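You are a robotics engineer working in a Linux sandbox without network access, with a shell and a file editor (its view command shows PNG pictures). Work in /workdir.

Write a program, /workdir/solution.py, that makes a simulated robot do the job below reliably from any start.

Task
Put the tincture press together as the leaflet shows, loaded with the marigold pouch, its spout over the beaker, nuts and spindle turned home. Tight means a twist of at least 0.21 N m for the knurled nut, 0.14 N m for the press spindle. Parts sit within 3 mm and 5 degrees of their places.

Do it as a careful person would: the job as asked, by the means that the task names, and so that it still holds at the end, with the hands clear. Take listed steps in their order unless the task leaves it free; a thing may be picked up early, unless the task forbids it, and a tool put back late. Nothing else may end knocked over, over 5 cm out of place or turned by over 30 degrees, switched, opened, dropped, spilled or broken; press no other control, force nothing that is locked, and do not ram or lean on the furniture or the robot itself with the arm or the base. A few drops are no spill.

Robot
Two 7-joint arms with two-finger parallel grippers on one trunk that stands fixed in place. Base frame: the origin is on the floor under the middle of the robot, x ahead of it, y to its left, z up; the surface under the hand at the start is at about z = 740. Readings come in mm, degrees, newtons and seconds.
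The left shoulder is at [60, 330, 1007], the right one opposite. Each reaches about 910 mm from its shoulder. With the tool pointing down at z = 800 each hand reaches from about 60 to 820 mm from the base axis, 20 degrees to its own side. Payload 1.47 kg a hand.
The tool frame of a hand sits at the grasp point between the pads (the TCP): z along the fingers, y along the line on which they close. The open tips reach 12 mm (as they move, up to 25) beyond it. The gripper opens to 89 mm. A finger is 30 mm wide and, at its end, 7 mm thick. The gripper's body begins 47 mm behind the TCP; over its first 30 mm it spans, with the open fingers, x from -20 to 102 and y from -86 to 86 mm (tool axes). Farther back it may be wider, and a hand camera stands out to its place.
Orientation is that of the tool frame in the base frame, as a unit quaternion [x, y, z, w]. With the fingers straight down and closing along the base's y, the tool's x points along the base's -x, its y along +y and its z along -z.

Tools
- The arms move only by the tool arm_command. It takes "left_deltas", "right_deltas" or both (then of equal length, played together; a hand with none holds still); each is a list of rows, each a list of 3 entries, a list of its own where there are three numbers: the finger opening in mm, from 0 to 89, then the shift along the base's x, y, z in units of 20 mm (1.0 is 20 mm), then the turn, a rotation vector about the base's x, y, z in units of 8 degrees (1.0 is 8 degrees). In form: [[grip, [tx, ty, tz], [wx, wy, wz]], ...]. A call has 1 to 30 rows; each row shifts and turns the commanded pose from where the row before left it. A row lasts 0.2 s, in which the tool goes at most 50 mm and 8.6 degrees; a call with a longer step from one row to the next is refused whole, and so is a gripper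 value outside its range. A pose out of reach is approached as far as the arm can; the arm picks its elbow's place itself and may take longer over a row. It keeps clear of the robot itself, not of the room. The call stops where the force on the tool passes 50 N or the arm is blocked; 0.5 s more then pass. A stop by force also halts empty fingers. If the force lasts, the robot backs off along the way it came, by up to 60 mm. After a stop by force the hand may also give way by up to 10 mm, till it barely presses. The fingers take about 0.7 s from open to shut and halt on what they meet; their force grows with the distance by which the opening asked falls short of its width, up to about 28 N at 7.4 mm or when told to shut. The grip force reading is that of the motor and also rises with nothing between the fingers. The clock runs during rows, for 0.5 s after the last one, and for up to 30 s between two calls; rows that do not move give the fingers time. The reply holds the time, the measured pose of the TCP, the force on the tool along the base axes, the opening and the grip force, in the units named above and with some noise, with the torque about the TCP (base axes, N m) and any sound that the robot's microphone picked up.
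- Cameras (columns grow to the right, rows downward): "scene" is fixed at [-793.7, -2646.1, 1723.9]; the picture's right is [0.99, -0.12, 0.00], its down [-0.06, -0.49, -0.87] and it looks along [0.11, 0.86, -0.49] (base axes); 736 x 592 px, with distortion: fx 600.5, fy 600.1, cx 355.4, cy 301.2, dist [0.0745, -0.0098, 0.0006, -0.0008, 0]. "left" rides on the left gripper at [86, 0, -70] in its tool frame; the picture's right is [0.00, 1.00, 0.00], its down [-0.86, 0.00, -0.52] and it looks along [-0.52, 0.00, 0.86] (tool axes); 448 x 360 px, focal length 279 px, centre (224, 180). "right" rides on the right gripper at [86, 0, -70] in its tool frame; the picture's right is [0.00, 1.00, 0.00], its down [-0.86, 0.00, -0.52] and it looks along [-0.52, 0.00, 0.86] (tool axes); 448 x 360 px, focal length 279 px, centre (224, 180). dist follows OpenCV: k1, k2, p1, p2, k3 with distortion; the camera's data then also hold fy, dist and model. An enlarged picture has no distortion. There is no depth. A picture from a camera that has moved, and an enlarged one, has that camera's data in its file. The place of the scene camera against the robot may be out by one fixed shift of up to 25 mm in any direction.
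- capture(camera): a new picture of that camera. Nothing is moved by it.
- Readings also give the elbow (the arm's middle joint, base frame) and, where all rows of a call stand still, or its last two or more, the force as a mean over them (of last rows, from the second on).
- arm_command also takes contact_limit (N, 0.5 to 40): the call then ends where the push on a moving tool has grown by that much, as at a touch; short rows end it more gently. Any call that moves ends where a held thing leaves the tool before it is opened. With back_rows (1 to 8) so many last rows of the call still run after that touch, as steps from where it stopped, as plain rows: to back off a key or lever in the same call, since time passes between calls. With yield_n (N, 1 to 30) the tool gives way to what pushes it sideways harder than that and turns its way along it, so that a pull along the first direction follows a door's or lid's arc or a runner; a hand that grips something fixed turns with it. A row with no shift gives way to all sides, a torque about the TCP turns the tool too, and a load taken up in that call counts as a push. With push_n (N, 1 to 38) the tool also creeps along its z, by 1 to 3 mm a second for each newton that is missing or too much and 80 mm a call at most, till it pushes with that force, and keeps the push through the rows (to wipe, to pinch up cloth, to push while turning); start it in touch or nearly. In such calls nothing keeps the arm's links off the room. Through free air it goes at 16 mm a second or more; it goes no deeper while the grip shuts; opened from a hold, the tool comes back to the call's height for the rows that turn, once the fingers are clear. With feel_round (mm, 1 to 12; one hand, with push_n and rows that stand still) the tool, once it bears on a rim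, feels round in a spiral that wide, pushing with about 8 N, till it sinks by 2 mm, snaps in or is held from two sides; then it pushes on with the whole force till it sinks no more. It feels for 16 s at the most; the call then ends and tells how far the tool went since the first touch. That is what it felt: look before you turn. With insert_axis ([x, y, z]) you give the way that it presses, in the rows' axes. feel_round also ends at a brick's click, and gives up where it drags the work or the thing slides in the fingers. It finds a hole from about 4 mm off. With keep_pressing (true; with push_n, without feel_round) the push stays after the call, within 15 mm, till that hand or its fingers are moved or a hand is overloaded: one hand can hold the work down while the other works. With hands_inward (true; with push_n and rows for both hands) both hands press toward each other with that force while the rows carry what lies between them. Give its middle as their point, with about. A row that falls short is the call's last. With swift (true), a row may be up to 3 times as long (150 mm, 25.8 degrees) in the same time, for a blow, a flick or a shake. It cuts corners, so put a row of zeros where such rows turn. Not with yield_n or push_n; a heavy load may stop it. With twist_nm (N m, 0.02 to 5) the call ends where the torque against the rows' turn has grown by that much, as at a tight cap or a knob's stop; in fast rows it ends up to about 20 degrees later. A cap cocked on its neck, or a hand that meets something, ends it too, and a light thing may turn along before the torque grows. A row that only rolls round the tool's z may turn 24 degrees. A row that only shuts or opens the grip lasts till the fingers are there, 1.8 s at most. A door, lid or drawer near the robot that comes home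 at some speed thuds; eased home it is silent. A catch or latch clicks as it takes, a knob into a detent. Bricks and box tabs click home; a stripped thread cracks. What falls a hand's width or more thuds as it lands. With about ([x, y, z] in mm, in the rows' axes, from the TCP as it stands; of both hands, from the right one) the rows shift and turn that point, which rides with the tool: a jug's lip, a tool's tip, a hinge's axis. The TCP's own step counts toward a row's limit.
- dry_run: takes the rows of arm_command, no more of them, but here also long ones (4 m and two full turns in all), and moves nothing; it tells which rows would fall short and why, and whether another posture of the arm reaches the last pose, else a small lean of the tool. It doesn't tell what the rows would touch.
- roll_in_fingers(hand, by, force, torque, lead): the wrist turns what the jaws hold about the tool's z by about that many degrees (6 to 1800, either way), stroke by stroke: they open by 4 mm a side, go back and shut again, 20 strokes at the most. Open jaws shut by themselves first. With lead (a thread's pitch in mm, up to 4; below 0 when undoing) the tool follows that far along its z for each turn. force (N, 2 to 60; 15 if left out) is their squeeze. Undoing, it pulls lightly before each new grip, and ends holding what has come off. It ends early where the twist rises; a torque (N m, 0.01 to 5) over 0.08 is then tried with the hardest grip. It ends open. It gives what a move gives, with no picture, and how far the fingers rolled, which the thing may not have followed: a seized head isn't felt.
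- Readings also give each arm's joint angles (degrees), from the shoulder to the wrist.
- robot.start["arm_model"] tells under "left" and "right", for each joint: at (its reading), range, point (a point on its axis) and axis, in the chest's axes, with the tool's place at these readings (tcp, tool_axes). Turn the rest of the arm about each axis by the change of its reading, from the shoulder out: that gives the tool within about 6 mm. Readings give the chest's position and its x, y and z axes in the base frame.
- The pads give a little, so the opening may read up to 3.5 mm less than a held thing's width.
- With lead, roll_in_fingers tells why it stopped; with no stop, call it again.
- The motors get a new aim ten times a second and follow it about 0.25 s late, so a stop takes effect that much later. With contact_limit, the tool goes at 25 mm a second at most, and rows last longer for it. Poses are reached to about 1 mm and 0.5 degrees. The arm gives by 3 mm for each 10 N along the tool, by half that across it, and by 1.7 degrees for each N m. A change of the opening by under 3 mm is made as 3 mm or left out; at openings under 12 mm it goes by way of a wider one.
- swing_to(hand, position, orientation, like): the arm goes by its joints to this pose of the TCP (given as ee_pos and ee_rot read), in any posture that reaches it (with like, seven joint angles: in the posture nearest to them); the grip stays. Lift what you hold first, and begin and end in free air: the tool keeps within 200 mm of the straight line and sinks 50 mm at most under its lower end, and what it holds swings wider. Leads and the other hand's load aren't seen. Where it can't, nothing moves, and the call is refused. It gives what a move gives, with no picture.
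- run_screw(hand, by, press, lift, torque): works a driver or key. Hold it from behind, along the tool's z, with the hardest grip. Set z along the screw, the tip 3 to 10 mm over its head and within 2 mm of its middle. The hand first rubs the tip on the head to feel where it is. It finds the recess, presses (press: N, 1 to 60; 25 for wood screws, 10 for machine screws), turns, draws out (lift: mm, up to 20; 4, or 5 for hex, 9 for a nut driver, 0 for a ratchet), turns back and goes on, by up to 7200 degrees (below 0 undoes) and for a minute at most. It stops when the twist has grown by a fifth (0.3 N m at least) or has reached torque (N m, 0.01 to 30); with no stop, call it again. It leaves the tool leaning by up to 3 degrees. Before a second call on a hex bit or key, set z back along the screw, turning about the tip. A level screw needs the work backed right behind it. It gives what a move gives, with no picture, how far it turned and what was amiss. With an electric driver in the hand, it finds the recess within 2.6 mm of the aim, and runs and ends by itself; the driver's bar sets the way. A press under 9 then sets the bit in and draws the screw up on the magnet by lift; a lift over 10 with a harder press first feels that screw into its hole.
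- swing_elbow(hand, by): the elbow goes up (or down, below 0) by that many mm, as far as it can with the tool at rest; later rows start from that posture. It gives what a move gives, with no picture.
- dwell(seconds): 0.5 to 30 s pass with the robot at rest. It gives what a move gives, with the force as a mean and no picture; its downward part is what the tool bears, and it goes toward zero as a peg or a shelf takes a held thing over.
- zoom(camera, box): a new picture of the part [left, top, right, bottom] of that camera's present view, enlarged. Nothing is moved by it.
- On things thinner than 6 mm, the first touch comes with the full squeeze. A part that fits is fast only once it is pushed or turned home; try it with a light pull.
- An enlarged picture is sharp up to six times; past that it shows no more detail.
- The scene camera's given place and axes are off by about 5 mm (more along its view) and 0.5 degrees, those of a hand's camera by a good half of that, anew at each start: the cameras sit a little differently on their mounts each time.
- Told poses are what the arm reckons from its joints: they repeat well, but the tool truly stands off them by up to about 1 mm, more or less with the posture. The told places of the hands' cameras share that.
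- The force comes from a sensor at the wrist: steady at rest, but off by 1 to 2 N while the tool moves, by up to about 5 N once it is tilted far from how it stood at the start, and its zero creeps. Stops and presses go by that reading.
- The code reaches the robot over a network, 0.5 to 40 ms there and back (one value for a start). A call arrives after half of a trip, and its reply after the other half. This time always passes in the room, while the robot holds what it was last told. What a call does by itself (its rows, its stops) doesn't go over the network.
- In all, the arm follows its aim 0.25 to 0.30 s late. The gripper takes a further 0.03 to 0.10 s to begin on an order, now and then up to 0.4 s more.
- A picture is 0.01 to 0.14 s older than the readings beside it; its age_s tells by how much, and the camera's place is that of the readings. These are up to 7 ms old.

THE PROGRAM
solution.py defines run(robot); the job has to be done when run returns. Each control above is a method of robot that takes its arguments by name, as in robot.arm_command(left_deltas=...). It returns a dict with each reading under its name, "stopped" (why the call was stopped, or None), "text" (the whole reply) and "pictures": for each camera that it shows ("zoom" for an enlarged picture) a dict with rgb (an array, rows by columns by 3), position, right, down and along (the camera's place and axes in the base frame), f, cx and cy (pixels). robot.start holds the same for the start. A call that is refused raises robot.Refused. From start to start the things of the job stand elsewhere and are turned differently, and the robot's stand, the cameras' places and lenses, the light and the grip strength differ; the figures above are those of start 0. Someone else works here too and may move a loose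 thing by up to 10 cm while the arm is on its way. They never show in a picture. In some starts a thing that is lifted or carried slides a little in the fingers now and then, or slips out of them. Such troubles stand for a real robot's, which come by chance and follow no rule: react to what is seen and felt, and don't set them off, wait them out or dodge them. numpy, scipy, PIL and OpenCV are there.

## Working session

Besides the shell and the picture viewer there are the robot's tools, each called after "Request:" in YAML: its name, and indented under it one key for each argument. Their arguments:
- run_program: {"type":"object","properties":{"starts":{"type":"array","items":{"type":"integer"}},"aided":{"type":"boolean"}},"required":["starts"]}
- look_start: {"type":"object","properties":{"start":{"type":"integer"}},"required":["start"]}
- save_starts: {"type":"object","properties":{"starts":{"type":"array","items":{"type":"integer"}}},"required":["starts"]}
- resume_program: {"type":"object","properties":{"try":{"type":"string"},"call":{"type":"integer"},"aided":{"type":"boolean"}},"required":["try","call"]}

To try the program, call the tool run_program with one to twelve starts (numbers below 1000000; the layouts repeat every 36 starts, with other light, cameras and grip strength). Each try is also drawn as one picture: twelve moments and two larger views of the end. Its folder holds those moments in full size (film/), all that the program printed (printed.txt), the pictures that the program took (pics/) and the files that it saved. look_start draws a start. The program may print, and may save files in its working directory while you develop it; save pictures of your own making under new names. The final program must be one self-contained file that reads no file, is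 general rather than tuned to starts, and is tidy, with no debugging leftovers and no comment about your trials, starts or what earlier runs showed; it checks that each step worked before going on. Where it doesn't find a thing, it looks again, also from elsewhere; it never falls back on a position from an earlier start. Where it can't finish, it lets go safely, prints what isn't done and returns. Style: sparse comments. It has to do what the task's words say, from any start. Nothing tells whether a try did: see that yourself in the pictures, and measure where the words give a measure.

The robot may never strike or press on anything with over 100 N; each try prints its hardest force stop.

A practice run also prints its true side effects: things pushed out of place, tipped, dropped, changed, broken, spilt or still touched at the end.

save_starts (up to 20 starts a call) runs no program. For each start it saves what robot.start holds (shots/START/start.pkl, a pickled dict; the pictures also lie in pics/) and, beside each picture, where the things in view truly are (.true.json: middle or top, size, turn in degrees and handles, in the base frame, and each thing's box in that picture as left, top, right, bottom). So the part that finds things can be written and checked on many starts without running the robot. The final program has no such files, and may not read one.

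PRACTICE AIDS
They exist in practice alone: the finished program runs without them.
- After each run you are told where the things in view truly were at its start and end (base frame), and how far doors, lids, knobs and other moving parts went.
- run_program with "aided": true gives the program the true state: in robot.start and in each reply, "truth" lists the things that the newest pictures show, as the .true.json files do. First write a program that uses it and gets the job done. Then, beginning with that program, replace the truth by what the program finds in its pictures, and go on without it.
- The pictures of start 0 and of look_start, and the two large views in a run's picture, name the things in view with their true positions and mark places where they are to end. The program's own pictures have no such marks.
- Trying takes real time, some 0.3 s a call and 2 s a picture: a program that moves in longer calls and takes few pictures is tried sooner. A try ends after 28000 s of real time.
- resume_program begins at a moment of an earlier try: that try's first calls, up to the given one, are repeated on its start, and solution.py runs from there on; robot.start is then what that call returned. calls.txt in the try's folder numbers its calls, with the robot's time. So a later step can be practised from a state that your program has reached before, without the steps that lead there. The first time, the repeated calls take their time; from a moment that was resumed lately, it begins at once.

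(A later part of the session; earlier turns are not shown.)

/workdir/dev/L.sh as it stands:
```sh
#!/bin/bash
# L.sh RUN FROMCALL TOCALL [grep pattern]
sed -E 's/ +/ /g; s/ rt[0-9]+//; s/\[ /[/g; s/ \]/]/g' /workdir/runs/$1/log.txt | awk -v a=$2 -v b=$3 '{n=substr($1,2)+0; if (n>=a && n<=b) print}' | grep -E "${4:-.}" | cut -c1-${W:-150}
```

```bash
cd /workdir; cat dev/lib.py; ls dev; cat dev/e5.py; ls runs/036_start118 | head -30
```

```text
import glob,pickle,sys
sys.path.insert(0,'/workdir/dev')
for _f in sorted(glob.glob('/workdir/src/*.py')): exec(compile(open(_f).read(),_f,'exec'))
from rect import tile
def log(*a): pass
np.set_printoptions(suppress=True,precision=2,linewidth=170)
def loadpic(f,mount=None):
    d=pickle.load(open(f,'rb')); T=np.eye(4); T[:3,:3]=Rotation.from_quat(d['ee_rot']).as_matrix(); T[:3,3]=d['ee_pos']
    return Picture(d,T,d['gap'],mount)
def overlay(pic,pts,col=(0,255,255),up=2,im=None,gamma=0.7):
    if im is None: im=cv2.resize((255*(pic.rgb/255.)**gamma).astype(np.uint8),None,fx=up,fy=up,interpolation=cv2.INTER_CUBIC)
    for u,v in pic.project(pts): cv2.circle(im,(int(((u+.5)*up-.5)*8),int(((v+.5)*up-.5)*8)),8,col,-1,cv2.LINE_AA,3)
    return im
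def loadmosaic(f,mount=None):
    d=pickle.load(open(f,'rb')); T=np.eye(4); T[:3,:3]=Rotation.from_quat(d['ee_rot']).as_matrix(); T[:3,3]=d['ee_pos']
    d['rgb']=np.vstack([np.hstack([cv2.imdecode(t['rgb'],1) for t in r]) for r in d['tiles']])
    return Picture(d,T,d['gap'],mount)
class FakeArm:
    def __init__(s,hand='left'): s.hand=hand; s.mount=np.eye(4); s.table_tint=np.zeros(2); s.tool=np.eye(4); s.gap=89; s.load=s.grasp=None
def kept(f,arm=None):
    d=pickle.load(open(f,'rb'))
    if arm is None: arm=FakeArm(d['hand']); arm.mount=d['mount']; arm.table_tint=d['tint']
    arm.camera=inverse(d['tool'])@d['told']; arm.gap=d['gap']; t=d['told']
    p=Picture(dict(rgb=cv2.imdecode(d['png'],1),f=d['f'],cx=d['centre'][0]+.5,cy=d['centre'][1]+.5,right=t[:3,0],down=t[:3,1],along=t[:3,2],position=t[:3,3]),arm)
    p.gap0=d['gap']; p.extra=d.get('extra'); return p
def vec(T): return np.r_[T[:3,3],Rotation.from_matrix(T[:3,:3]).as_rotvec(degrees=True)]
L.sh
ba.py
base.py
build.sh
collect.py
collect2.py
curves.py
data.py
data2.py
e1.py
e2.py
e3.py
e4.py
e5.py
exp.py
exp2.py
fing.pkl
fing.py
go.py
hook.py
joint.pkl
joint.py
kin.py
lay.py
lib.py
m24.pkl
mont.py
mounts.pkl
rect.py
showlog.sh
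t1.py
t10.py
t2.py
t3.py
t4.py
t5.py
t6.py
t7.py
t8.py
t9.py
tw.py
view.py
import traceback
def run(robot):
    job = Job(Spy(robot))
    for kind in (BEAKER, DRAIN, BASKET, PLATE, NUT, WHEEL): kind.squeeze = kind.width - 2.7
    try:
        job.get_ready()
        order = [NUT, DRAIN, BEAKER, PLATE, BASKET, WHEEL]
        for k in range(24):
            kind = order[k % 6]
            parts = [p for p in job.loose if p.kind is kind]
            if not parts: continue
            part = min(parts, key=lambda p: p.at[0])
            st = Station(job.arms, kind, grips_of(kind)[0], part.place, job.prisms(but=part))
            carry = best_carry(st, st); arm = carry.arm; was = part.at.copy()
            if np.isinf(carry.cost): continue
            try:
                if not job.take(part, carry): continue
                place = arm.source
                arm.move([raised(arm.aim, 100)])
                job.set_down(arm, place)
            except Trouble as e:
                log('EVENT', k, repr(e), 'tool', arm.tool[:3, 3], tool_angles(arm.tool), 'was', was, 'hold z', (carry.source @ carry.hold)[2, 3], arm.gap, truth_of(kind))
                arm.load = None; arm.opening = 80; arm.move([raised(arm.aim, 90)]); arm.capture()
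                log('AFTER', truth_of(kind))
                job.survey(job.overviews()) if all(t < 9 for _, t in truth_of(kind)) else (part in job.loose and job.loose.remove(part))
    except Exception:
        log('FAIL', traceback.format_exc())
calls.txt
film
film.png
k001_110_frame.pkl
k002_113_seat.pkl
k003_113_seat.pkl
k004_119_hover.pkl
k005_122_low.pkl
k006_125_load.pkl
k007_128_frame.pkl
k008_129_load.pkl
k009_134_load.pkl
k010_140_left.pkl
k011_154_frame.pkl
k012_158_seat.pkl
k013_158_seat.pkl
k014_158_seat.pkl
k015_158_seat.pkl
k016_158_seat.pkl
k017_158_seat.pkl
k018_162_hover.pkl
k019_165_low.pkl
k020_168_load.pkl
k021_171_frame.pkl
k022_172_load.pkl
k023_200_load.pkl
k024_236_load.pkl
k025_240_load.pkl
k026_257_frame.pkl
k027_261_seat.pkl
```

View /workdir/start0/pics/000_scene.png

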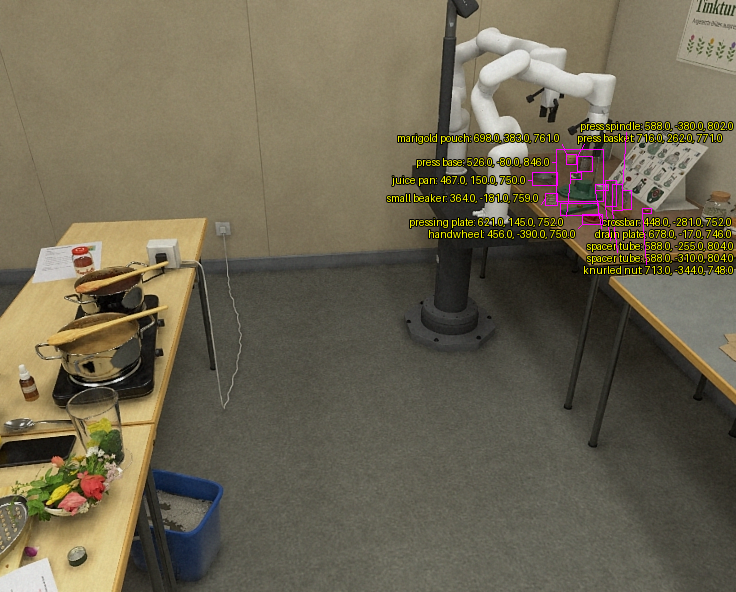

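```bash
cd /workdir && for s in 110 115 116 118 119 126 130 141; do echo "== $s"; W=170 dev/L.sh 036_start$s 0 100000 "PLAN|TROUBLE|FAIL|Trouble" | head -30 | cut -c1-150; done | head -190
```

```text
== 110
[103 67s] PLAN beaker direct 8.52 right 41 [110. 10. 0.] [-0.08 10. 0.] [502.24 -93.03 740.] [627.83 -29.88 754.31]
[140 124s] PLAN juice pan RELAY 78.51 left 4.9 [10.74 -0. 0.] [-65. -0. 0.] [576.36 280.18 740.] [580. 180. 740.]
[159 150s] PLAN juice pan direct 33.51 right 4.9 [120. -5. 0.] [119.77 -5. 0.] [580. 180. 740.] [707.98 -28.81 798.31]
[233 231s] TROUBLE Trouble('the juice pan did not go down to its seat') [array([339.6, 409.9, 1129.9]), array([654. , -40.5, 973.3])] [([688.0, -24.0,
[238 236s] PLAN juice pan direct 35.18 right 4.9 [-120.01 -9.1 -0.86] [-120.39 -10. 0.] [701.95 -22.81 937.42] [707.78 -29.66 798.31]
[262 261s] TROUBLE Lost('the juice pan is not where it was') [array([340. , 409.9, 1129.9]), array([655.8, -1.4, 1036.6])] [([684.0, -27.0, 808.0], 0)
[445 345s] TROUBLE Lost('no juice pan was found') [array([340. , 410. , 1129.7]), array([454.7, -390.2, 1130.4])] [([684.0, -27.0, 808.0], 0)]
[630 435s] TROUBLE Lost('no juice pan was found') [array([339.4, 410.1, 1129.7]), array([454.4, -389.8, 1130.2])] [([684.0, -27.0, 808.0], 0)]
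[815 524s] TROUBLE Lost('no juice pan was found') [array([339.6, 410.2, 1129.7]), array([454.7, -390. , 1131.2])] [([684.0, -27.0, 808.0], 0)]
[1000 614s] TROUBLE Lost('no juice pan was found') [array([339.5, 410. , 1130.1]), array([454.4, -389.6, 1129.8])] [([684.0, -27.0, 808.0], 0)]
[1000 614s] FAIL Traceback (most recent call last):
== 115
[103 65s] PLAN beaker direct 8.02 right 41 [80. 5. 0.] [-0.01 5. 0.] [485.04 32.63 740.] [627.98 -30.26 754.8]
[124 100s] TROUBLE Lost('the beaker slipped from the fingers') [array([339.7, 409.6, 1130.1]), array([486.3, 31.8, 831.5])] [([514.0, 24.0, 765.0], 69
[307 183s] TROUBLE Lost('no beaker was found') [array([339.9, 409.8, 1130.5]), array([455.4, -390. , 1129.7])] [([544.0, 14.0, 761.0], 90)]
[493 277s] TROUBLE Lost('no beaker was found') [array([339.6, 409.9, 1130.6]), array([455.1, -389.7, 1129.7])] [([544.0, 14.0, 761.0], 90)]
[678 370s] TROUBLE Lost('no beaker was found') [array([340.3, 409.3, 1130.2]), array([454.5, -389.8, 1130.5])] [([544.0, 14.0, 761.0], 90)]
[863 460s] TROUBLE Lost('no beaker was found') [array([340.2, 409.8, 1130.1]), array([455. , -390.1, 1130.6])] [([544.0, 14.0, 761.0], 90)]
[1048 550s] TROUBLE Lost('no beaker was found') [array([339.9, 408.7, 1130.4]), array([455.1, -391. , 1130.5])] [([544.0, 14.0, 761.0], 90)]
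[1048 550s] FAIL Traceback (most recent call last):
== 116
[103 69s] PLAN beaker direct 13.8 right 41 [-50. 15. 0.] [19.98 15. 0.] [619.74 -77.53 740.] [577.1 120.29 754.25]
[140 126s] PLAN juice pan direct 20.82 left 4.9 [-42.25 -5. 0.] [-120.21 -5. 0.] [683.54 531.19 740.] [658.24 117.68 798.25]
[220 220s] TROUBLE Trouble('the juice pan did not go down to its seat') [array([611.5, 136.1, 983.3]), array([339.8, -409.9, 1129.8])] [([644.0, 116.0
[229 236s] PLAN juice pan direct 20.79 left 4.9 [-42.3 -5. 0.] [-119.97 -5. -0.] [683.92 531.29 740.28] [657.8 120.7 798.25]
[274 286s] PLAN drain plate direct 30.65 left 52 [50. -0. 0.] [-50.09 -0. 0.] [665.68 273.62 740.] [657.2 120.64 802.18]
[307 330s] PLAN press basket direct 8.51 left 57.5 [20. 5. 0.] [-40.12 5. 0.] [669.97 366.54 740.] [656.98 119.9 801.97]
[339 369s] PLAN marigold pouch direct 17.02 left 46.5 [110. 10. 0.] [-50.16 10. 0.] [463.68 444.39 740.] [657.49 119.36 835.79]
[374 414s] PLAN pressing plate direct 18.51 left 23.7 [10. -0. 0.] [-50.31 -0. 0.] [538.77 269.51 740.] [657.31 119.2 855.79]
[406 449s] PLAN spacer tube direct 16.12 left 17.6 [-30. 15. 0.] [-30.41 15. 0.] [687.48 -55.54 748.] [657.09 192.19 803.25]
[438 488s] PLAN spacer tube direct 17.96 right 17.6 [70. 25. 0.] [29.75 25. 0.] [687.56 -112.21 748.] [656.82 48.19 803.25]
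[473 533s] PLAN crossbar RELAY 58.9 right 28 [10.11 5. 0.] [-45. 5. 0.] [745.02 -282.89 740.] [500. -260. 740.]
[490 558s] PLAN crossbar direct 9.57 left 28 [-45. 15. 0.] [-90.32 15. 0.] [500. -260. 740.] [657.82 117.68 915.25]
[532 602s] PLAN knurled nut direct 9.33 left 27.7 [-40. -0. 0.] [-10.13 -0. 0.] [479.57 16.75 740.] [657.44 192.14 938.75]
[710 910s] PLAN knurled nut direct 12.77 right 27.7 [-10. 15. 0.] [29.98 15. 0.] [489.25 160.58 740.] [657.07 47.99 938.75]
[903 1251s] PLAN press spindle direct 17.11 right 27.7 [80. 30. 0.] [39.84 30. 0.] [687.39 -181.89 744.] [657.5 116.73 881.26]
[1012 1466s] PLAN handwheel direct 12.71 left 23.9 [-48.35 5. 0.] [-28.37 5. 0.] [503.25 -129.66 740.] [657.13 120.54 968.49]
== 118
[103 67s] PLAN beaker direct 11.84 right 41 [30. 10. 0.] [9.94 10. 0.] [672.68 -143.23 740.] [626.65 20.9 755.42]
[140 122s] PLAN juice pan direct 27.72 left 4.9 [35.08 -10. 0.] [119.95 -10. 0.] [606. 301.1 740.] [707.59 21.48 799.42]
[236 232s] TROUBLE Trouble('the juice pan sits askew in the fingers') [array([659.1, -5.9, 1011.2]), array([339.7, -410. , 1130.5])] [([690.0, 18.0, 9
[245 242s] PLAN juice pan direct 27.61 left 4.9 [35.14 -10. 0.] [120.03 -10. 0.] [606.75 300.52 740.5] [706.2 20.14 799.42]
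[265 255s] PLAN juice pan direct 27.73 left 4.9 [40.64 -10. 0.] [120.03 -10. 0.] [605.77 307.72 740.5] [706.3 20.13 799.42]
[352 352s] TROUBLE Trouble('the left arm was stopped on its way') [array([651.5, 11.2, 991.9]), array([339.9, -409.9, 1130.3])] [([685.0, 32.0, 969.0]
[361 365s] PLAN juice pan direct 27.75 left 4.9 [40.68 -10. 0.] [120.05 -10. 0.] [606.02 307.99 740.65] [706.4 19.99 799.42]
[381 378s] PLAN juice pan direct 27.8 left 4.9 [41.31 -10. 0.] [119.8 -10. 0.] [613.3 319.63 740.65] [706.14 19.94 799.42]
[448 452s] PLAN drain plate direct 37.24 left 52 [-90. 25. -0.] [-0.5 25. 0.] [670.31 186.02 740.] [706.27 19.8 803.48]
[480 495s] PLAN press basket direct 19.22 left 57.5 [70. 25. 0.] [-0.55 25. 0.] [715.17 464.14 740.] [707.12 20.33 802.72]
[512 534s] PLAN marigold pouch direct 31.73 left 46.5 [-10. 20. 0.] [-60.58 20. 0.] [823.45 185.71 740.] [707.42 20.64 835.88]
[547 574s] PLAN pressing plate direct 24.89 left 23.7 [50. 15. 0.] [-50.64 15. 0.] [498.75 46.02 740.] [707.36 20.59 855.88]
[579 609s] PLAN spacer tube direct 26.15 right 17.6 [70. 36. 0.] [19.71 36. 0.] [737.93 -208.53 748.] [707.68 92.09 804.42]
[614 656s] PLAN spacer tube direct 17.64 right 17.6 [60. 25. 0.] [20. 25. 0.] [737.56 -153.98 748.] [706.98 -50.96 804.42]
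[647 695s] PLAN crossbar RELAY 104.36 right 23.7 [-11.68 25. 0.] [0. 25. 0.] [848.22 -251.66 740.] [620. 180. 740.]
[665 724s] TROUBLE Lost('the crossbar slipped from the fingers') [array([339.8, 409.4, 1129.4]), array([620.4, 179.7, 793.6])] [([623.0, 186.0, 752.0]
[728 753s] PLAN crossbar direct 23.26 left 28 [-90.91 30. 0.] [-90.12 30. -0.] [621.59 185.89 740.] [706.6 20.24 916.42]
[768 792s] PLAN knurled nut direct 10.67 left 27.7 [-20. 15. 0.] [-20.25 15. 0.] [466.61 -235.43 740.] [707.49 91.27 939.92]
[931 1096s] PLAN knurled nut direct 11.83 right 27.7 [0. 15. 0.] [29.52 15. 0.] [547.24 147.77 740.] [706.53 -51.81 939.92]
[1117 1400s] PLAN press spindle direct 15.73 right 27.7 [50. 25. 0.] [29.37 25. 0.] [738.03 -278.79 744.] [706.5 21.71 882.74]
[1256 1624s] PLAN handwheel direct 18.81 left 23.9 [-62.59 20. 0.] [-5.7 20. 0.] [571.2 -238.78 740.] [706.36 20.73 969.22]
== 119
[102 62s] PLAN beaker direct 15.57 right 41 [0. -0. 0.] [0.01 -0. 0.] [756.38 -285.65 740.] [578.25 -79.71 754.62]
[139 118s] PLAN juice pan direct 23.32 right 4.9 [34.23 -5. 0.] [120.03 -5. 0.] [518.81 135.57 740.] [659.14 -79.82 798.62]
[168 148s] TROUBLE Lost('the juice pan slipped from the fingers') [array([339.8, 410. , 1130.1]), array([492.9, 179.8, 803.7])] [([517.0, 150.0, 750.0
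[231 176s] PLAN juice pan direct 23.38 right 4.9 [35.19 -5. 0.] [120.06 -5. 0.] [518.08 138.05 740.] [657.98 -79.49 798.62]
[301 265s] PLAN drain plate direct 30.08 right 52 [20. -0. 0.] [49.94 -0. 0.] [486.59 17.82 740.] [657.37 -80.07 802.36]
[343 316s] PLAN press basket direct 19.92 left 57.5 [50. 30. 0.] [-0.09 30. 0.] [782.03 344.71 740.] [657.74 -80.7 802.]
[359 337s] TROUBLE Lost('the press basket is not where it was') [array([778.6, 340.9, 872.7]), array([339.3, -409.9, 1129.5])] [([714.0, 337.0, 771.0]
[419 360s] PLAN press basket direct 19.43 left 57.5 [60. 30. 0.] [0. 30. 0.] [714.28 336.32 740.] [657.86 -80.75 802.]
[456 415s] PLAN marigold pouch direct 24.43 left 46.5 [-80. 15. 0.] [-50.03 15. 0.] [675.94 164.56 740.] [657.28 -81.55 835.81]
[496 470s] PLAN pressing plate direct 36.88 right 23.7 [80. 20. 0.] [69.99 20. 0.] [768.58 -127.58 740.] [657.48 -81.59 855.81]
[532 514s] PLAN spacer tube direct 16.93 right 17.6 [70. 20. 0.] [29.98 20. 0.] [689.04 -255.17 748.] [658.59 -7.59 803.62]
[568 558s] PLAN spacer tube direct 13.93 right 17.6 [60. 15. 0.] [20.11 15. 0.] [688.96 -310.24 748.] [658.77 -151.55 803.62]
[601 598s] PLAN crossbar direct 22.79 right 28 [94.41 10. 0.] [90.06 10. 0.] [616.33 -393.1 740.] [658.47 -79.66 915.62]
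[647 643s] PLAN knurled nut direct 10.45 left 27.7 [-100. 15. -0.] [-29.94 15. 0.] [459.64 -226.22 740.] [657.85 -7.43 939.12]
[900 1041s] PLAN knurled nut direct inf left 27.7 [0. -20. 0.] [0.15 -20. 0.] [879.04 -250.33 740.] [659.15 -151.99 939.12]
[900 1041s] TROUBLE Trouble('no arm can bring the knurled nut to its place') [array([339.8, 410.2, 1129.6]), array([655.7, -15. , 998.2])] [([658.0, -
[902 1045s] PLAN knurled nut direct inf left 27.7 [0. -20. 0.] [0.15 -20. 0.] [879.04 -250.33 740.] [659.15 -151.99 939.12]
[902 1045s] TROUBLE Trouble('no arm can bring the knurled nut to its place') [array([340. , 409.8, 1129.6]), array([655.8, -15.2, 997.5])] [([658.0, -
[904 1049s] PLAN knurled nut direct inf left 27.7 [0. -20. 0.] [0.15 -20. 0.] [879.04 -250.33 740.] [659.15 -151.99 939.12]
[904 1049s] TROUBLE Trouble('no arm can bring the knurled nut to its place') [array([340. , 409.8, 1129.6]), array([655.8, -15.2, 997.5])] [([658.0, -
[906 1053s] PLAN knurled nut direct inf left 27.7 [0. -20. 0.] [0.15 -20. 0.] [879.04 -250.33 740.] [659.15 -151.99 939.12]
[906 1053s] TROUBLE Trouble('no arm can bring the knurled nut to its place') [array([340. , 409.8, 1129.6]), array([655.8, -15.2, 997.5])] [([658.0, -
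[908 1057s] PLAN knurled nut direct inf left 27.7 [0. -20. 0.] [0.15 -20. 0.] [879.04 -250.33 740.] [659.15 -151.99 939.12]
[908 1057s] TROUBLE Trouble('no arm can bring the knurled nut to its place') [array([340. , 409.8, 1129.6]), array([655.8, -15.2, 997.5])] [([658.0, -
[910 1061s] PLAN knurled nut direct inf left 27.7 [0. -20. 0.] [0.15 -20. 0.] [879.04 -250.33 740.] [659.15 -151.99 939.12]
[910 1061s] TROUBLE Trouble('no arm can bring the knurled nut to its place') [array([340. , 409.8, 1129.6]), array([655.8, -15.2, 997.5])] [([658.0, -
[910 1061s] FAIL Traceback (most recent call last):
 raise Trouble(f"no arm can bring the {kind.name} to its place")
<run_path>.Trouble: no arm can bring the knurled nut to its place
== 126
[102 62s] PLAN beaker direct 7.11 left 41 [-10. -0. 0.] [-0.02 -0. 0.] [550.53 231.87 740.] [577.9 19.67 754.51]
[137 113s] PLAN juice pan RELAY 67.81 left 4.9 [-101.13 -0. 0.] [50. -0. 0.] [546.78 383.06 740.] [620. 340. 740.]
[154 139s] PLAN juice pan direct 21.17 left 4.9 [-30. -5. 0.] [-119.97 -5. 0.] [620. 340. 740.] [657.67 19.54 798.51]
[202 194s] PLAN drain plate direct 36.33 left 52 [-50. 5. 0.] [-50.03 5. 0.] [763.88 258.86 740.] [656.85 20.32 802.46]
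[235 234s] PLAN press basket direct 14.79 left 57.5 [-10. 10. 0.] [-40.03 10. 0.] [757.05 168.09 740.] [657.45 20.14 801.51]
[267 272s] PLAN marigold pouch direct 16.91 left 46.5 [20. 10. 0.] [-49.98 10. 0.] [740.08 379.43 740.] [657.86 17.58 835.65]
[302 311s] PLAN pressing plate direct 20.08 left 23.7 [-110. 10. -0.] [-50.12 10. 0.] [486.87 132.03 740.] [657.83 17.55 855.65]
[334 345s] PLAN spacer tube direct 20.3 right 17.6 [80. 30. 0.] [49.87 30. 0.] [688.01 -153.8 748.] [657.85 91.89 803.51]
[369 392s] PLAN spacer tube direct 14.91 right 17.6 [60. 15. 0.] [29.84 15. 0.] [688.14 -208.75 748.] [656.14 -50.63 803.51]
[407 440s] PLAN crossbar direct 16.31 right 28 [-10.93 15. 0.] [89.9 15. 0.] [696.61 -432.97 740.] [657.17 20.98 915.51]
[449 484s] PLAN knurled nut direct 8.31 left 27.7 [-50. 5. 0.] [-20.18 5. 0.] [445.69 -207.66 740.] [657.06 92.75 939.01]
[468 506s] TROUBLE Lost('the knurled nut slipped from the fingers') [array([443.3, -207.8, 815.3]), array([339.9, -410.7, 1129.9])] [([818.0, -166.0, 
[651 587s] PLAN knurled nut direct 18.01 right 27.7 [0. 25. 0.] [39.7 25. 0.] [817.37 -165.11 740.] [657.93 92.04 939.01]
[867 955s] TROUBLE Lost('no knurled nut was found') [array([657.7, 92.9, 994.9]), array([339.5, -410.5, 1129.2])] [([658.0, 92.0, 939.0], 0), ([431.0,
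[1049 1029s] TROUBLE Lost('no knurled nut was found') [array([340.1, 409.1, 1130.1]), array([455. , -389.4, 1130.6])] [([658.0, 92.0, 939.0], 0), ([43
[1234 1114s] TROUBLE Lost('no knurled nut was found') [array([339.6, 410.7, 1129.7]), array([454.6, -389.4, 1130.5])] [([658.0, 92.0, 939.0], 0), ([43
[1419 1198s] TROUBLE Lost('no knurled nut was found') [array([339.4, 409.3, 1130.2]), array([455.5, -390.5, 1130.])] [([658.0, 92.0, 939.0], 0), ([431
[1602 1276s] TROUBLE Lost('no knurled nut was found') [array([340.2, 410.3, 1129.9]), array([454.4, -389.3, 1130.5])] [([658.0, 92.0, 939.0], 0), ([43
[1787 1361s] TROUBLE Lost('no knurled nut was found') [array([339.9, 409.7, 1130.4]), array([454.6, -389.9, 1130.4])] [([658.0, 92.0, 939.0], 0), ([43
[1787 1361s] FAIL Traceback (most recent call last):
== 130
[103 71s] PLAN beaker direct 8.36 left 41 [-60. 5. 0.] [-0.01 5. 0.] [578.4 -98.42 740.] [577.86 119.55 754.18]
[201 198s] PLAN juice pan direct 23.94 left 4.9 [61.13 -5. 0.] [120.07 -5. 0.] [526.23 443.06 740.] [657.8 119.71 798.18]
[353 372s] TROUBLE Trouble('the juice pan did not go down to its seat') [array([614.1, 100.5, 1007.7]), array([339.8, -409.7, 1130.])] [([646.0, 122.0
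[362 385s] PLAN juice pan direct 23.88 left 4.9 [61.16 -5. 0.] [119.82 -5. 0.] [526.61 442.54 739.67] [658.69 119.45 798.18]
[407 436s] PLAN drain plate direct 61.24 left 52 [30. 20. 0.] [-0.32 20. 0.] [764.06 137.87 740.] [657.93 119.41 802.18]
[442 478s] PLAN press basket direct 10.27 left 57.5 [-70. 5. 0.] [-40.35 5. 0.] [549.72 280.22 740.] [658.24 118.34 801.28]
[474 516s] PLAN marigold pouch direct 16.14 left 46.5 [30. 10. 0.] [-50.47 10. 0.] [732.21 299. 740.] [658.53 118.35 835.5]
[509 558s] PLAN pressing plate direct 16.46 left 23.7 [-70. 5. 0.] [-50.53 5. 0.] [442.73 -125.82 740.] [658.56 118.63 855.5]
[541 592s] PLAN spacer tube direct 16.26 left 17.6 [-30. 15. 0.] [-30.35 15. 0.] [688.45 -55.35 748.] [657.9 191.52 803.18]
[572 630s] PLAN spacer tube direct 17.88 right 17.6 [70. 25. 0.] [30.18 25. 0.] [688.56 -110.51 748.] [657.32 47.18 803.18]
[610 679s] PLAN crossbar RELAY 85.82 right 23.7 [-131.08 -10. -0.] [40. -10. 0.] [763.24 -157.26 740.] [500. -140. 740.]
[627 711s] PLAN crossbar direct 7.52 left 28 [-90. 5. -0.] [-89.95 5. 0.] [500. -140. 740.] [658.74 119.5 915.18]
[669 752s] PLAN knurled nut direct 10.59 left 27.7 [60. 10. 0.] [-20.12 10. 0.] [456.8 100.74 740.] [657.61 191.06 938.68]
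[816 1029s] PLAN knurled nut direct 13.22 right 27.7 [-10. 15. 0.] [29.78 15. 0.] [501.14 159.46 740.] [657.57 46.91 938.68]
[956 1302s] PLAN press spindle direct 17.35 right 27.7 [80. 30. 0.] [39.62 30. 0.] [688.14 -181.6 744.] [659.7 117.69 881.28]
[1063 1513s] PLAN handwheel direct 18.63 left 23.9 [-39.01 20. 0.] [-30.32 20. 0.] [591.16 -247.46 740.] [658.61 119.12 968.06]
== 141
[102 64s] PLAN beaker direct 8.74 left 41 [-20. -0. 0.] [-0.11 -0. 0.] [382.16 101.72 740.] [527.04 119.32 753.76]
[139 119s] PLAN juice pan direct 14.13 left 4.9 [104.26 -0. 0.] [-90.11 -0. 0.] [506.11 415.95 740.] [606.86 119.52 797.76]
[490 573s] TROUBLE Lost('the juice pan slipped from the fingers') [array([656.6, 138.3, 972.5]), array([339.5, -409.8, 1130.7])] [([663.0, 110.0, 791.
[672 662s] TROUBLE Lost('no juice pan was found') [array([340.1, 409.3, 1130.3]), array([454.5, -389.8, 1130.6])] [([663.0, 110.0, 791.0], 45)]
[857 758s] TROUBLE Lost('no juice pan was found') [array([339.8, 410.2, 1129.8]), array([454.3, -389.3, 1130.8])] [([663.0, 110.0, 791.0], 45)]
[1042 853s] TROUBLE Lost('no juice pan was found') [array([339.7, 409.9, 1130.5]), array([454.6, -389.7, 1130.4])] [([663.0, 110.0, 791.0], 45)]
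[1227 949s] TROUBLE Lost('no juice pan was found') [array([340. , 409.6, 1130.2]), array([454.5, -390.6, 1130.3])] [([663.0, 110.0, 791.0], 45)]
[1412 1045s] TROUBLE Lost('no juice pan was found') [array([339.6, 409.8, 1130.]), array([454.4, -389.7, 1130.4])] [([663.0, 110.0, 791.0], 45)]
[1412 1045s] FAIL Traceback (most recent call last):
```

```bash
cd /workdir && echo == 110; W=190 dev/L.sh 036_start110 159 240 | head -60; echo == 116;  W=190 dev/L.sh 036_start116 140 274 | head -70
```

```text
== 110
[159 150s] PLAN juice pan direct 33.51 right 4.9 [120. -5. 0.] [119.77 -5. 0.] [580. 180. 740.] [707.98 -28.81 798.31]
[173 162s] frame 0.63 [-0.2 -0.85 0. 0. 0. -0.16]
[177 164s] seat 0.65 [0.07 -0.09 0.44 0. 0. 0.14] [707.85 -29.76 798.75] 144.46 
[181 168s] hover juice pan 0.79 [2.62 2.31 0.] ERR [1.3 0.7 0.] yaw -0.5 tilt 0/0.0 true [581.3 181.6 740.]
[184 172s] low 0.65 [0.03 -1.62 0.] ERR [1.4 -0.9 0.] yaw 0.0 tilt 0/0.0 true [581.3 181.6 740.]
[185 173s] grip 5.2 27.0 [0.43 -0.14 0.02] grasp [-0.34 0. -0.32] y -0.08
[187 176s] load juice pan 0.41 0.42 [-1.25 0.01 0.03 -0.02 -0.01 2.42] ERR [3.4 1.9 1.5] yaw 1.1 tilt 0/0.3 true [578.3 180.8 784.]
[190 180s] frame 0.63 [0.45 0.5 0. 0. 0. 0.16]
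[191 180s] load juice pan 0.4 0.51 [0.5 0.04 0.07 0.03 -0.1 -0.24] ERR [3. 2. 1.9] yaw 1.5 tilt 0/0.2 true [727.3 -75.4 976.]
[195 184s] entry [0. 0.] [0.17 -0.63 -0.1 -0.24 0.02 -0.06] ERR [2.7 0.8 2.1] yaw 0.7 tilt 1/0.2 true [705.3 -31.2 955.]
[196 187s] down 152.99 [-0.1 0.5 0.7] [0.5 -0.01]
[197 188s] stall 152.98 [0.19 0.45 1.28] [-0.01 -0.04 0.03]
[199 189s] load juice pan 0.4 0.53 [-6.41 -0.23 -11.6 0.04 -4.32 2.3] ERR [5.2 -1.8 -9.] yaw 3.1 tilt 1/4.2 true [704.3 -31.2 963.]
[201 191s] entry [-1. -1.] [-1.01 -0.86 -0.19 -0.12 -0.2 0.18] ERR [5.6 -2.9 -0.] yaw 3.9 tilt 5/0.2 true [701.3 -27.7 957.]
[202 194s] down 132.44 [0. 0.7 0.1] [-1.3 -0.48]
[203 196s] stall 132.74 [-0.1 1.02 -0.38] [-0.07 0.02 0.06]
[204 197s] down 129.09 [0.4 2.2 -0.9] [-1.51 -0.22]
[205 198s] stall 129.05 [-0.51 2.49 0.04] [0.05 0.07 0.16]
[207 200s] down 128.55 [-0.2 1.8 -0.2] [-1.37 -0.08]
[208 201s] stall 128.6 [-0.18 1.21 0.89] [-0.02 -0.06 0.09]
[210 204s] down 128.13 [0.1 0.6 0.7] [-1.35 0.44]
[211 205s] stall 128.09 [0.33 0.72 1.14] [-0.16 -0.06 0.03]
[213 207s] down 127.19 [0. 0.6 -0.1] [-1.56 0.4]
[214 208s] stall 126.63 [-0.12 0.32 0.83] [-0.13 -0.04 0.]
[216 210s] down 125.73 [-0.7 0.5 1.4] [-1.32 0.8]
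[217 212s] stall 126.17 [-0.98 0.51 3.26] [-0.2 -0.15 0.06]
[219 214s] down 123.49 [-0.1 0.8 1.] [-1.91 1.48]
[220 215s] stall 123.28 [-1.69 0.72 1.96] [-0.11 -0.03 0.05]
[222 218s] down 123.14 [0.6 2. 1.] [-1.98 1.86]
[223 219s] stall 123.11 [0.79 3.06 2.57] [-0.08 -0.14 0.]
[225 221s] down 123.06 [0.2 1.4 2.3] [-2. 1.86]
[226 222s] stall 122.96 [-0.18 0.7 3.55] [-0.07 -0.08 -0.02]
[228 225s] down 123.5 [0.5 0.7 2.1] [-2.19 1.89]
[229 226s] stall 123.41 [0.03 0.72 3.66] [-0.12 -0.16 -0.04]
[231 228s] down 123.43 [0.3 1. 2.4] [-2.33 1.81]
[232 229s] stall 123.32 [-0.3 0.47 3.6] [-0.14 -0.14 -0.06]
[233 231s] TROUBLE Trouble('the juice pan did not go down to its seat') [array([339.6, 409.9, 1129.9]), array([654. , -40.5, 973.3])] [([688.0, -24.0, 946.0], 17)]
[238 236s] PLAN juice pan direct 35.18 right 4.9 [-120.01 -9.1 -0.86] [-120.39 -10. 0.] [701.95 -22.81 937.42] [707.78 -29.66 798.31]
== 116
[140 126s] LEFT beaker 0.85 [0.82 -0.5 0. 0. 0. -0.] ERR [-0. -3.3 0.5] yaw 70.0 tilt 0/0.0 true [579. 121. 754.]
[140 126s] PLAN juice pan direct 20.82 left 4.9 [-42.25 -5. 0.] [-120.21 -5. 0.] [683.54 531.19 740.] [658.24 117.68 798.25]
[155 142s] frame 0.66 [-0.45 3.01 0. 0. 0. 0.25]
[159 144s] seat 0.58 [-0.06 -0.15 -0.15 0. 0. -0.06] [657.74 120.55 798.1] 144.2 
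[163 149s] hover juice pan 0.84 [0.42 0.23 0.] ERR [-0.2 1.3 0.] yaw -0.3 tilt 0/0.0 true [684.1 530.1 740.]
[166 153s] low 0.7 [-0.32 0.12 0.] ERR [-0.5 1.5 0.] yaw -0.2 tilt 0/0.0 true [684.1 530.1 740.]
[167 154s] grip 5.8 22.5 [-0.3 -0.18 0.77] grasp [-0.14 0. -0.23] y 0.52
[169 157s] load juice pan 0.47 0.47 [-0.49 -0.05 -0.05 -0.19 -0.18 -0.23] ERR [1.2 2.7 0.9] yaw -1.5 tilt 1/0.6 true [682. 529.1 784.]
[172 161s] frame 0.7 [-0.3 0.05 0. 0. 0. 0.01]
[173 161s] load juice pan 0.44 0.57 [-1.73 -0.03 -2.99 0.09 0.6 0.1] ERR [3.8 0.5 -1.1] yaw -0.8 tilt 1/0.3 true [679.3 165.2 974.]
[177 164s] entry [0. 0.] [0.32 0.33 0.05 -0.2 0.28 -0.03] ERR [3.8 0.7 -1.5] yaw -1.1 tilt 1/0.3 true [654.3 120.2 958.]
[178 167s] down 144.62 [1.4 -2.4 -0.8] [0.39 -1.16]
[179 168s] stall 144.62 [1.09 -2.56 -0.46] [-0.05 0.01 -0.03]
[181 171s] down 138.77 [0.1 -1.3 -0.5] [0.85 -1.63]
[182 172s] stall 138.39 [0.06 -2.66 0.15] [-0.12 -0.07 -0.1]
[184 174s] down 137.31 [-0.3 -0.9 0.8] [0.73 -1.5]
[185 176s] stall 137.36 [0.14 -0.6 0.94] [-0.08 -0.04 -0.08]
[187 178s] down 137.12 [0.4 -0.9 0.] [0.7 -2.24]
[188 179s] stall 137.16 [-0.15 -0.41 1.07] [0. -0.04 -0.05]
[190 182s] down 136.27 [-0.1 -0.7 0.3] [0.65 -2.33]
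[191 183s] stall 136.35 [-1.04 -0.82 1.82] [0. -0.04 -0.11]
[193 185s] down 135.39 [0.6 -1.3 0.4] [-0.04 -2.9]
[194 186s] stall 135.03 [1.38 -1.13 0.75] [-0.03 -0.11 0.07]
[196 189s] load juice pan 0.25 0.53 [-1.04 -0.02 -7.05 0.14 8.83 -2.03] ERR [4.2 0.8 18.9] yaw -3.2 tilt 14/8.4 true [654.3 120.2 940.]
[198 191s] entry [-1. -1.] [-0.94 -1.16 0.12 0.01 0.17 -0.04] ERR [3.5 -1. 2.6] yaw -2.1 tilt 6/0.2 true [653.3 120.4 954.]
[199 194s] down 137.91 [0.3 -1.7 -0.7] [-1.12 -2.37]
[200 195s] stall 137.74 [0.3 -2.4 -0.06] [-0.09 -0.01 -0.08]
[202 198s] down 134.06 [0.4 -2.2 -0.9] [-1.45 -3.23]
[203 199s] stall 133.74 [0.31 -2.75 -0.13] [-0.08 0. -0.1]
[205 202s] down 130.21 [0.1 -2.4 -0.3] [-1.74 -3.81]
[206 203s] stall 130.32 [-0.16 -2.66 -0.33] [-0.08 0.03 -0.14]
[208 205s] down 128.67 [-0.1 -1.1 0.3] [-0.86 -4.86]
[209 206s] stall 128.61 [0.23 -2.34 0.81] [-0.07 -0.01 -0.15]
[211 209s] down 128.06 [0.8 -2.3 -0.3] [-1.06 -5.12]
[212 210s] stall 127.5 [0.12 -2.29 -0.11] [-0.15 0.02 -0.11]
[213 211s] down 126.89 [0. -1.7 -0.4] [-0.87 -4.54]
[214 212s] stall 126.98 [0.21 -2.42 0.09] [-0.12 -0.03 -0.09]
[215 214s] down 126.0 [0.6 -1.3 -0.2] [-0.92 -4.57]
[216 215s] stall 126.33 [0.3 -2.5 0.77] [-0.09 -0.05 -0.07]
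[218 217s] down 126.45 [0.5 -1.7 -0.2] [-0.72 -4.53]
[219 218s] stall 126.54 [0.02 -0.75 0.96] [-0.05 -0.01 -0.07]
[220 220s] TROUBLE Trouble('the juice pan did not go down to its seat') [array([611.5, 136.1, 983.3]), array([339.8, -409.9, 1129.8])] [([644.0, 116.0, 954.0], 18)]
[223 226s] MISS [-0.45 -4.83 -0.22] [-0.36 -0.43 -0.05]
[224 226s] load juice pan 0.33 0.67 [-1.52 -0.02 1.02 -0.01 16.5 0.48] ERR [-1.9 5.8 32.5] yaw -2.8 tilt 19/15.9 true [678.8 526.1 755.]
[229 236s] PLAN juice pan direct 20.79 left 4.9 [-42.3 -5. 0.] [-119.97 -5. -0.] [683.92 531.29 740.28] [657.8 120.7 798.25]
[241 243s] frame 0.68 [-0.26 -0.25 0. 0. 0. -0.16]
[245 246s] seat 0.61 [-0.04 -0.08 -0.06 0. 0. -0.] [657.49 120.37 798.18] 143.89 
[249 251s] hover juice pan 0.84 [-1.56 -2.12 0.] ERR [-0.4 1. 0.3] yaw -0.1 tilt 0/0.0 true [682.8 528.1 740.]
[252 255s] low 0.7 [-0.03 0.02 0.] ERR [-0.5 1.1 0.3] yaw -0.1 tilt 0/0.0 true [682.8 528.1 740.]
[253 256s] grip 5.8 22.6 [-0.4 0.07 0.46] grasp [0.57 0. 0.16] y 0.04
[255 259s] load juice pan 0.5 0.54 [-0.95 -0.06 -0.1 -0. 0.06 1.03] ERR [0.7 2.8 0.8] yaw -1.2 tilt 0/0.1 true [680.4 527.2 784.]
[258 263s] frame 0.72 [-0.14 0.38 0. 0. 0. -0.02]
[259 263s] load juice pan 0.45 0.54 [1.07 -0.07 -0.05 -0.18 -0.1 0.7] ERR [2.4 -0.9 0.8] yaw -0.4 tilt 0/0.1 true [680.3 164.2 976.]
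[262 265s] MISS [-1.13 1.18 -0.32] [-0.02 0.01 0.07]
[263 266s] entry [0. 0.] [-0.18 -0.14 -0.24 -0.12 -0.04 0.06] ERR [2. -0.9 1.3] yaw -1.1 tilt 0/0.1 true [655.3 121.2 955.]
[264 269s] down 148.74 [-0.2 -2.8 -0.4] [-0.3 -1.79]
[265 270s] stall 148.47 [-0.09 -2.69 0.15] [-0.11 0. -0.12]
[267 273s] down 138.08 [2.1 -2. -1.2] [0.33 -1.91]
[268 274s] stall 138.07 [3.42 -1.92 -0.37] [-0.04 -0.08 -0.19]
[271 284s] down 0.97 [0.1 -0.2 1.3] [1.16 -1.17]
[274 286s] LEFT juice pan 0.78 [-0.3 0.27 0. 0. 0. 0.04] ERR [0.9 0.6 0.2] yaw -0.1 tilt 0/0.0 true [656.3 120. 798.]
[274 286s] PLAN drain plate direct 30.65 left 52 [50. -0. 0.] [-50.09 -0. 0.] [665.68 273.62 740.] [657.2 120.64 802.18]
```

```bash
cd /workdir && echo == 119; W=190 dev/L.sh 036_start119 231 301 | head -50; echo == 126;  W=190 dev/L.sh 036_start126 154 202 | head -40
```

```text
== 119
[231 176s] spotted juice pan 0.85 [518.08 138.05 740.] -84.81
[231 176s] spotted crossbar 0.84 [616.2 -393.6 740.] 4.42
[231 176s] spotted knurled nut 0.82 [459.73 -226.16 740.] 0.0
[231 176s] spotted drain plate 0.81 [486.59 17.82 740.] 0.0
[231 176s] spotted pressing plate 0.81 [768.18 -127.68 740.] 0.0
[231 176s] spotted knurled nut 0.79 [878.87 -251.09 740.] 0.0
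[231 176s] spotted press basket 0.79 [782.03 344.71 740.] 0.0
[231 176s] spotted press spindle 0.77 [688.47 -380.81 744.] 0.0
[231 176s] spotted handwheel 0.73 [490.31 -353.05 740.] 36.21
[231 176s] spotted spacer tube 0.71 [688.82 -255.14 748.] 0.0
[231 176s] spotted marigold pouch 0.62 [675.5 163.43 740.] 0.0
[231 176s] spotted spacer tube 0.57 [688.67 -310.16 748.] 0.0
[231 176s] SURVEY missing [] odd {}
[231 176s] PLAN juice pan direct 23.38 right 4.9 [35.19 -5. 0.] [120.06 -5. 0.] [518.08 138.05 740.] [657.98 -79.49 798.62]
[243 192s] frame 0.66 [0. -0.17 0. 0. 0. -0.01]
[247 194s] seat 0.71 [-0.1 -0.05 -0.26 0. 0. 0.06] [657.88 -79.72 798.36] 144.26 
[253 204s] hover juice pan 0.89 [0.41 1.11 0.] ERR [0.6 -0.6 0.] yaw 0.2 tilt 0/0.0 true [517.9 139.7 740.]
[256 208s] low 0.73 [-0.26 0.31 0.] ERR [0.3 -0.3 0.] yaw 0.3 tilt 0/0.0 true [517.9 139.7 740.]
[257 209s] grip 5.6 20.9 [0.11 -0.23 -0.39] grasp [-0.06 0. 0.07] y -0.29
[259 212s] load juice pan 0.46 0.52 [-0.41 0.03 0.07 -0.07 -0.04 2.69] ERR [2.9 -1.8 2.4] yaw 2.0 tilt 1/0.0 true [517.1 142.8 783.]
[262 216s] frame 0.65 [0.29 0.05 0. 0. 0. 0.01]
[263 216s] load juice pan 0.39 0.46 [0.21 0.02 0.01 0.01 -0.06 0.15] ERR [2.4 2.5 3.7] yaw 2.4 tilt 1/0.3 true [678.3 -126.4 973.]
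[269 221s] entry [0. 0.] [0.05 -0.27 -0.65 0.04 -0.06 0.15] ERR [2.6 3.4 4.1] yaw 2.3 tilt 1/0.1 true [655.3 -83.4 952.]
[270 223s] down 152.75 [0. 0.6 0.3] [-0.55 0.73]
[271 224s] stall 152.83 [-0.6 1.38 1.29] [0.06 -0.06 0.09]
[273 227s] down 152.44 [-0.3 1. 1.] [-0.19 1.2]
[274 228s] stall 152.53 [-0.1 0.64 1.35] [0.02 -0.08 0.05]
[276 229s] load juice pan 0.44 0.47 [0.13 0.01 -0.01 0.16 -0.24 -0.57] ERR [2.6 2.9 3.5] yaw 1.7 tilt 1/0.3 true [655.3 -82.4 962.]
[278 231s] entry [-1. -1.] [-1.57 -1.3 0.12 0.09 -0.14 0.11] ERR [3. 2.2 2.9] yaw 1.2 tilt 1/0.2 true [653.3 -83.2 954.]
[279 234s] down 152.46 [-0.2 0.1 0.9] [-1.89 -1.22]
[280 235s] stall 152.6 [-0.15 -0.19 1.61] [0.11 -0.09 -0.01]
[282 236s] load juice pan 0.46 0.53 [0.15 0.05 -0.05 0.11 -0.07 -0.06] ERR [1.8 2.9 3.1] yaw 1.2 tilt 1/0.1 true [654.3 -84.2 962.]
[284 238s] entry [-1. 1.] [-1.29 0.86 -0.32 0.1 -0.01 0.05] ERR [2.3 2.3 3.4] yaw 1.2 tilt 1/0.1 true [654.3 -81.2 953.]
[285 241s] down 151.58 [0.4 0.4 0.6] [-1.39 1.56]
[286 242s] stall 151.67 [0.24 0.19 1.23] [0.08 -0.06 0.03]
[288 243s] load juice pan 0.46 0.52 [-0.17 0.03 -0.09 0.05 -0.1 -0.34] ERR [2. 2.5 3.6] yaw 0.8 tilt 2/0.3 true [654.3 -82.2 962.]
[290 245s] entry [1. -1.] [1.02 -1.36 0.2 0.12 0.25 0.12] ERR [2.6 2.1 4.] yaw 1.2 tilt 2/0.3 true [656.3 -83.2 953.]
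[291 248s] down 152.19 [0.1 -0.3 0.8] [0.96 -1.4]
[292 249s] stall 152.11 [-0.3 -0.3 2.69] [0.14 -0.1 0.03]
[294 250s] load juice pan 0.42 0.5 [-1.81 0.01 0.05 -0.03 -0.05 2.62] ERR [2.4 2.4 4.5] yaw -0.1 tilt 2/0.3 true [656.3 -83.5 961.]
[296 252s] entry [1. 1.] [0.85 1.38 -0.81 0.11 -0.05 0.02] ERR [2.4 2.7 4.9] yaw 0.1 tilt 2/0.1 true [656.3 -81. 951.]
[298 263s] down 1.24 [-0.5 -0.4 0.7] [1.14 1.31]
[301 265s] LEFT juice pan 0.78 [-0.51 -0.35 0. 0. 0. -0.18] ERR [1.1 0.9 0.4] yaw -0.1 tilt 0/0.0 true [656.3 -81. 798.]
[301 265s] PLAN drain plate direct 30.08 right 52 [20. -0. 0.] [49.94 -0. 0.] [486.59 17.82 740.] [657.37 -80.07 802.36]
== 126
[154 139s] PLAN juice pan direct 21.17 left 4.9 [-30. -5. 0.] [-119.97 -5. 0.] [620. 340. 740.] [657.67 19.54 798.51]
[166 148s] frame 0.6 [0.07 0.41 0. 0. 0. -0.05]
[170 150s] seat 0.56 [-0.04 -0.04 -0.04 0. 0. 0.01] [657.7 19.92 798.46] 143.86 
[174 155s] hover juice pan 0.82 [-1.99 1.98 0.] ERR [0.2 1.7 0.] yaw -0.5 tilt 0/0.0 true [617.8 340.3 740.]
[177 159s] low 0.68 [0.26 0.21 0.] ERR [0.5 1.9 0.] yaw -0.4 tilt 0/0.0 true [617.8 340.3 740.]
[178 160s] grip 5.6 19.8 [0.18 0.06 0.11] grasp [0.21 0. -0.11] y 0.3
[180 163s] load juice pan 0.44 0.52 [-0.64 -0.02 0.02 0.05 0.05 -1.64] ERR [1.7 2.3 3.2] yaw -1.1 tilt 1/0.1 true [617. 339.3 782.]
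[183 167s] frame 0.63 [0.12 0.3 0. 0. 0. 0.01]
[184 167s] load juice pan 0.48 0.53 [-0.2 -0.07 0. -0.04 0.09 0.46] ERR [2.5 -1.9 3.1] yaw -1.5 tilt 2/0.1 true [679.3 66.4 973.]
[188 171s] entry [0. 0.] [-0.15 0.13 0.12 -0.13 -0.14 -0.2] ERR [3.2 -1.1 3.] yaw -1.2 tilt 1/0.2 true [654.3 21.2 954.]
[189 173s] down 151.9 [0.1 -0.7 0.7] [0.07 -0.81]
[190 174s] stall 151.74 [0.38 -1.68 1.16] [-0.1 -0.06 -0.04]
[192 177s] down 141.7 [2.1 -4.2 -0.9] [-0.49 -2.96]
[193 178s] stall 141.62 [1.99 -3.9 -0.13] [-0.14 -0.07 -0.02]
[195 181s] down 134.82 [2.8 -2.7 -0.8] [0.58 -2.22]
[196 182s] stall 134.78 [4.27 -2.37 -0.68] [-0.09 -0.1 -0.18]
[199 192s] down -0.25 [0.4 0.2 2.4] [1.03 -1.34]
[202 194s] LEFT juice pan 0.78 [-0.85 0.4 0. 0. 0. -0.03] ERR [0.5 0.3 0.5] yaw -0.0 tilt 0/0.0 true [656.3 20. 798.]
[202 194s] PLAN drain plate direct 36.33 left 52 [-50. 5. 0.] [-50.03 5. 0.] [763.88 258.86 740.] [656.85 20.32 802.46]
```

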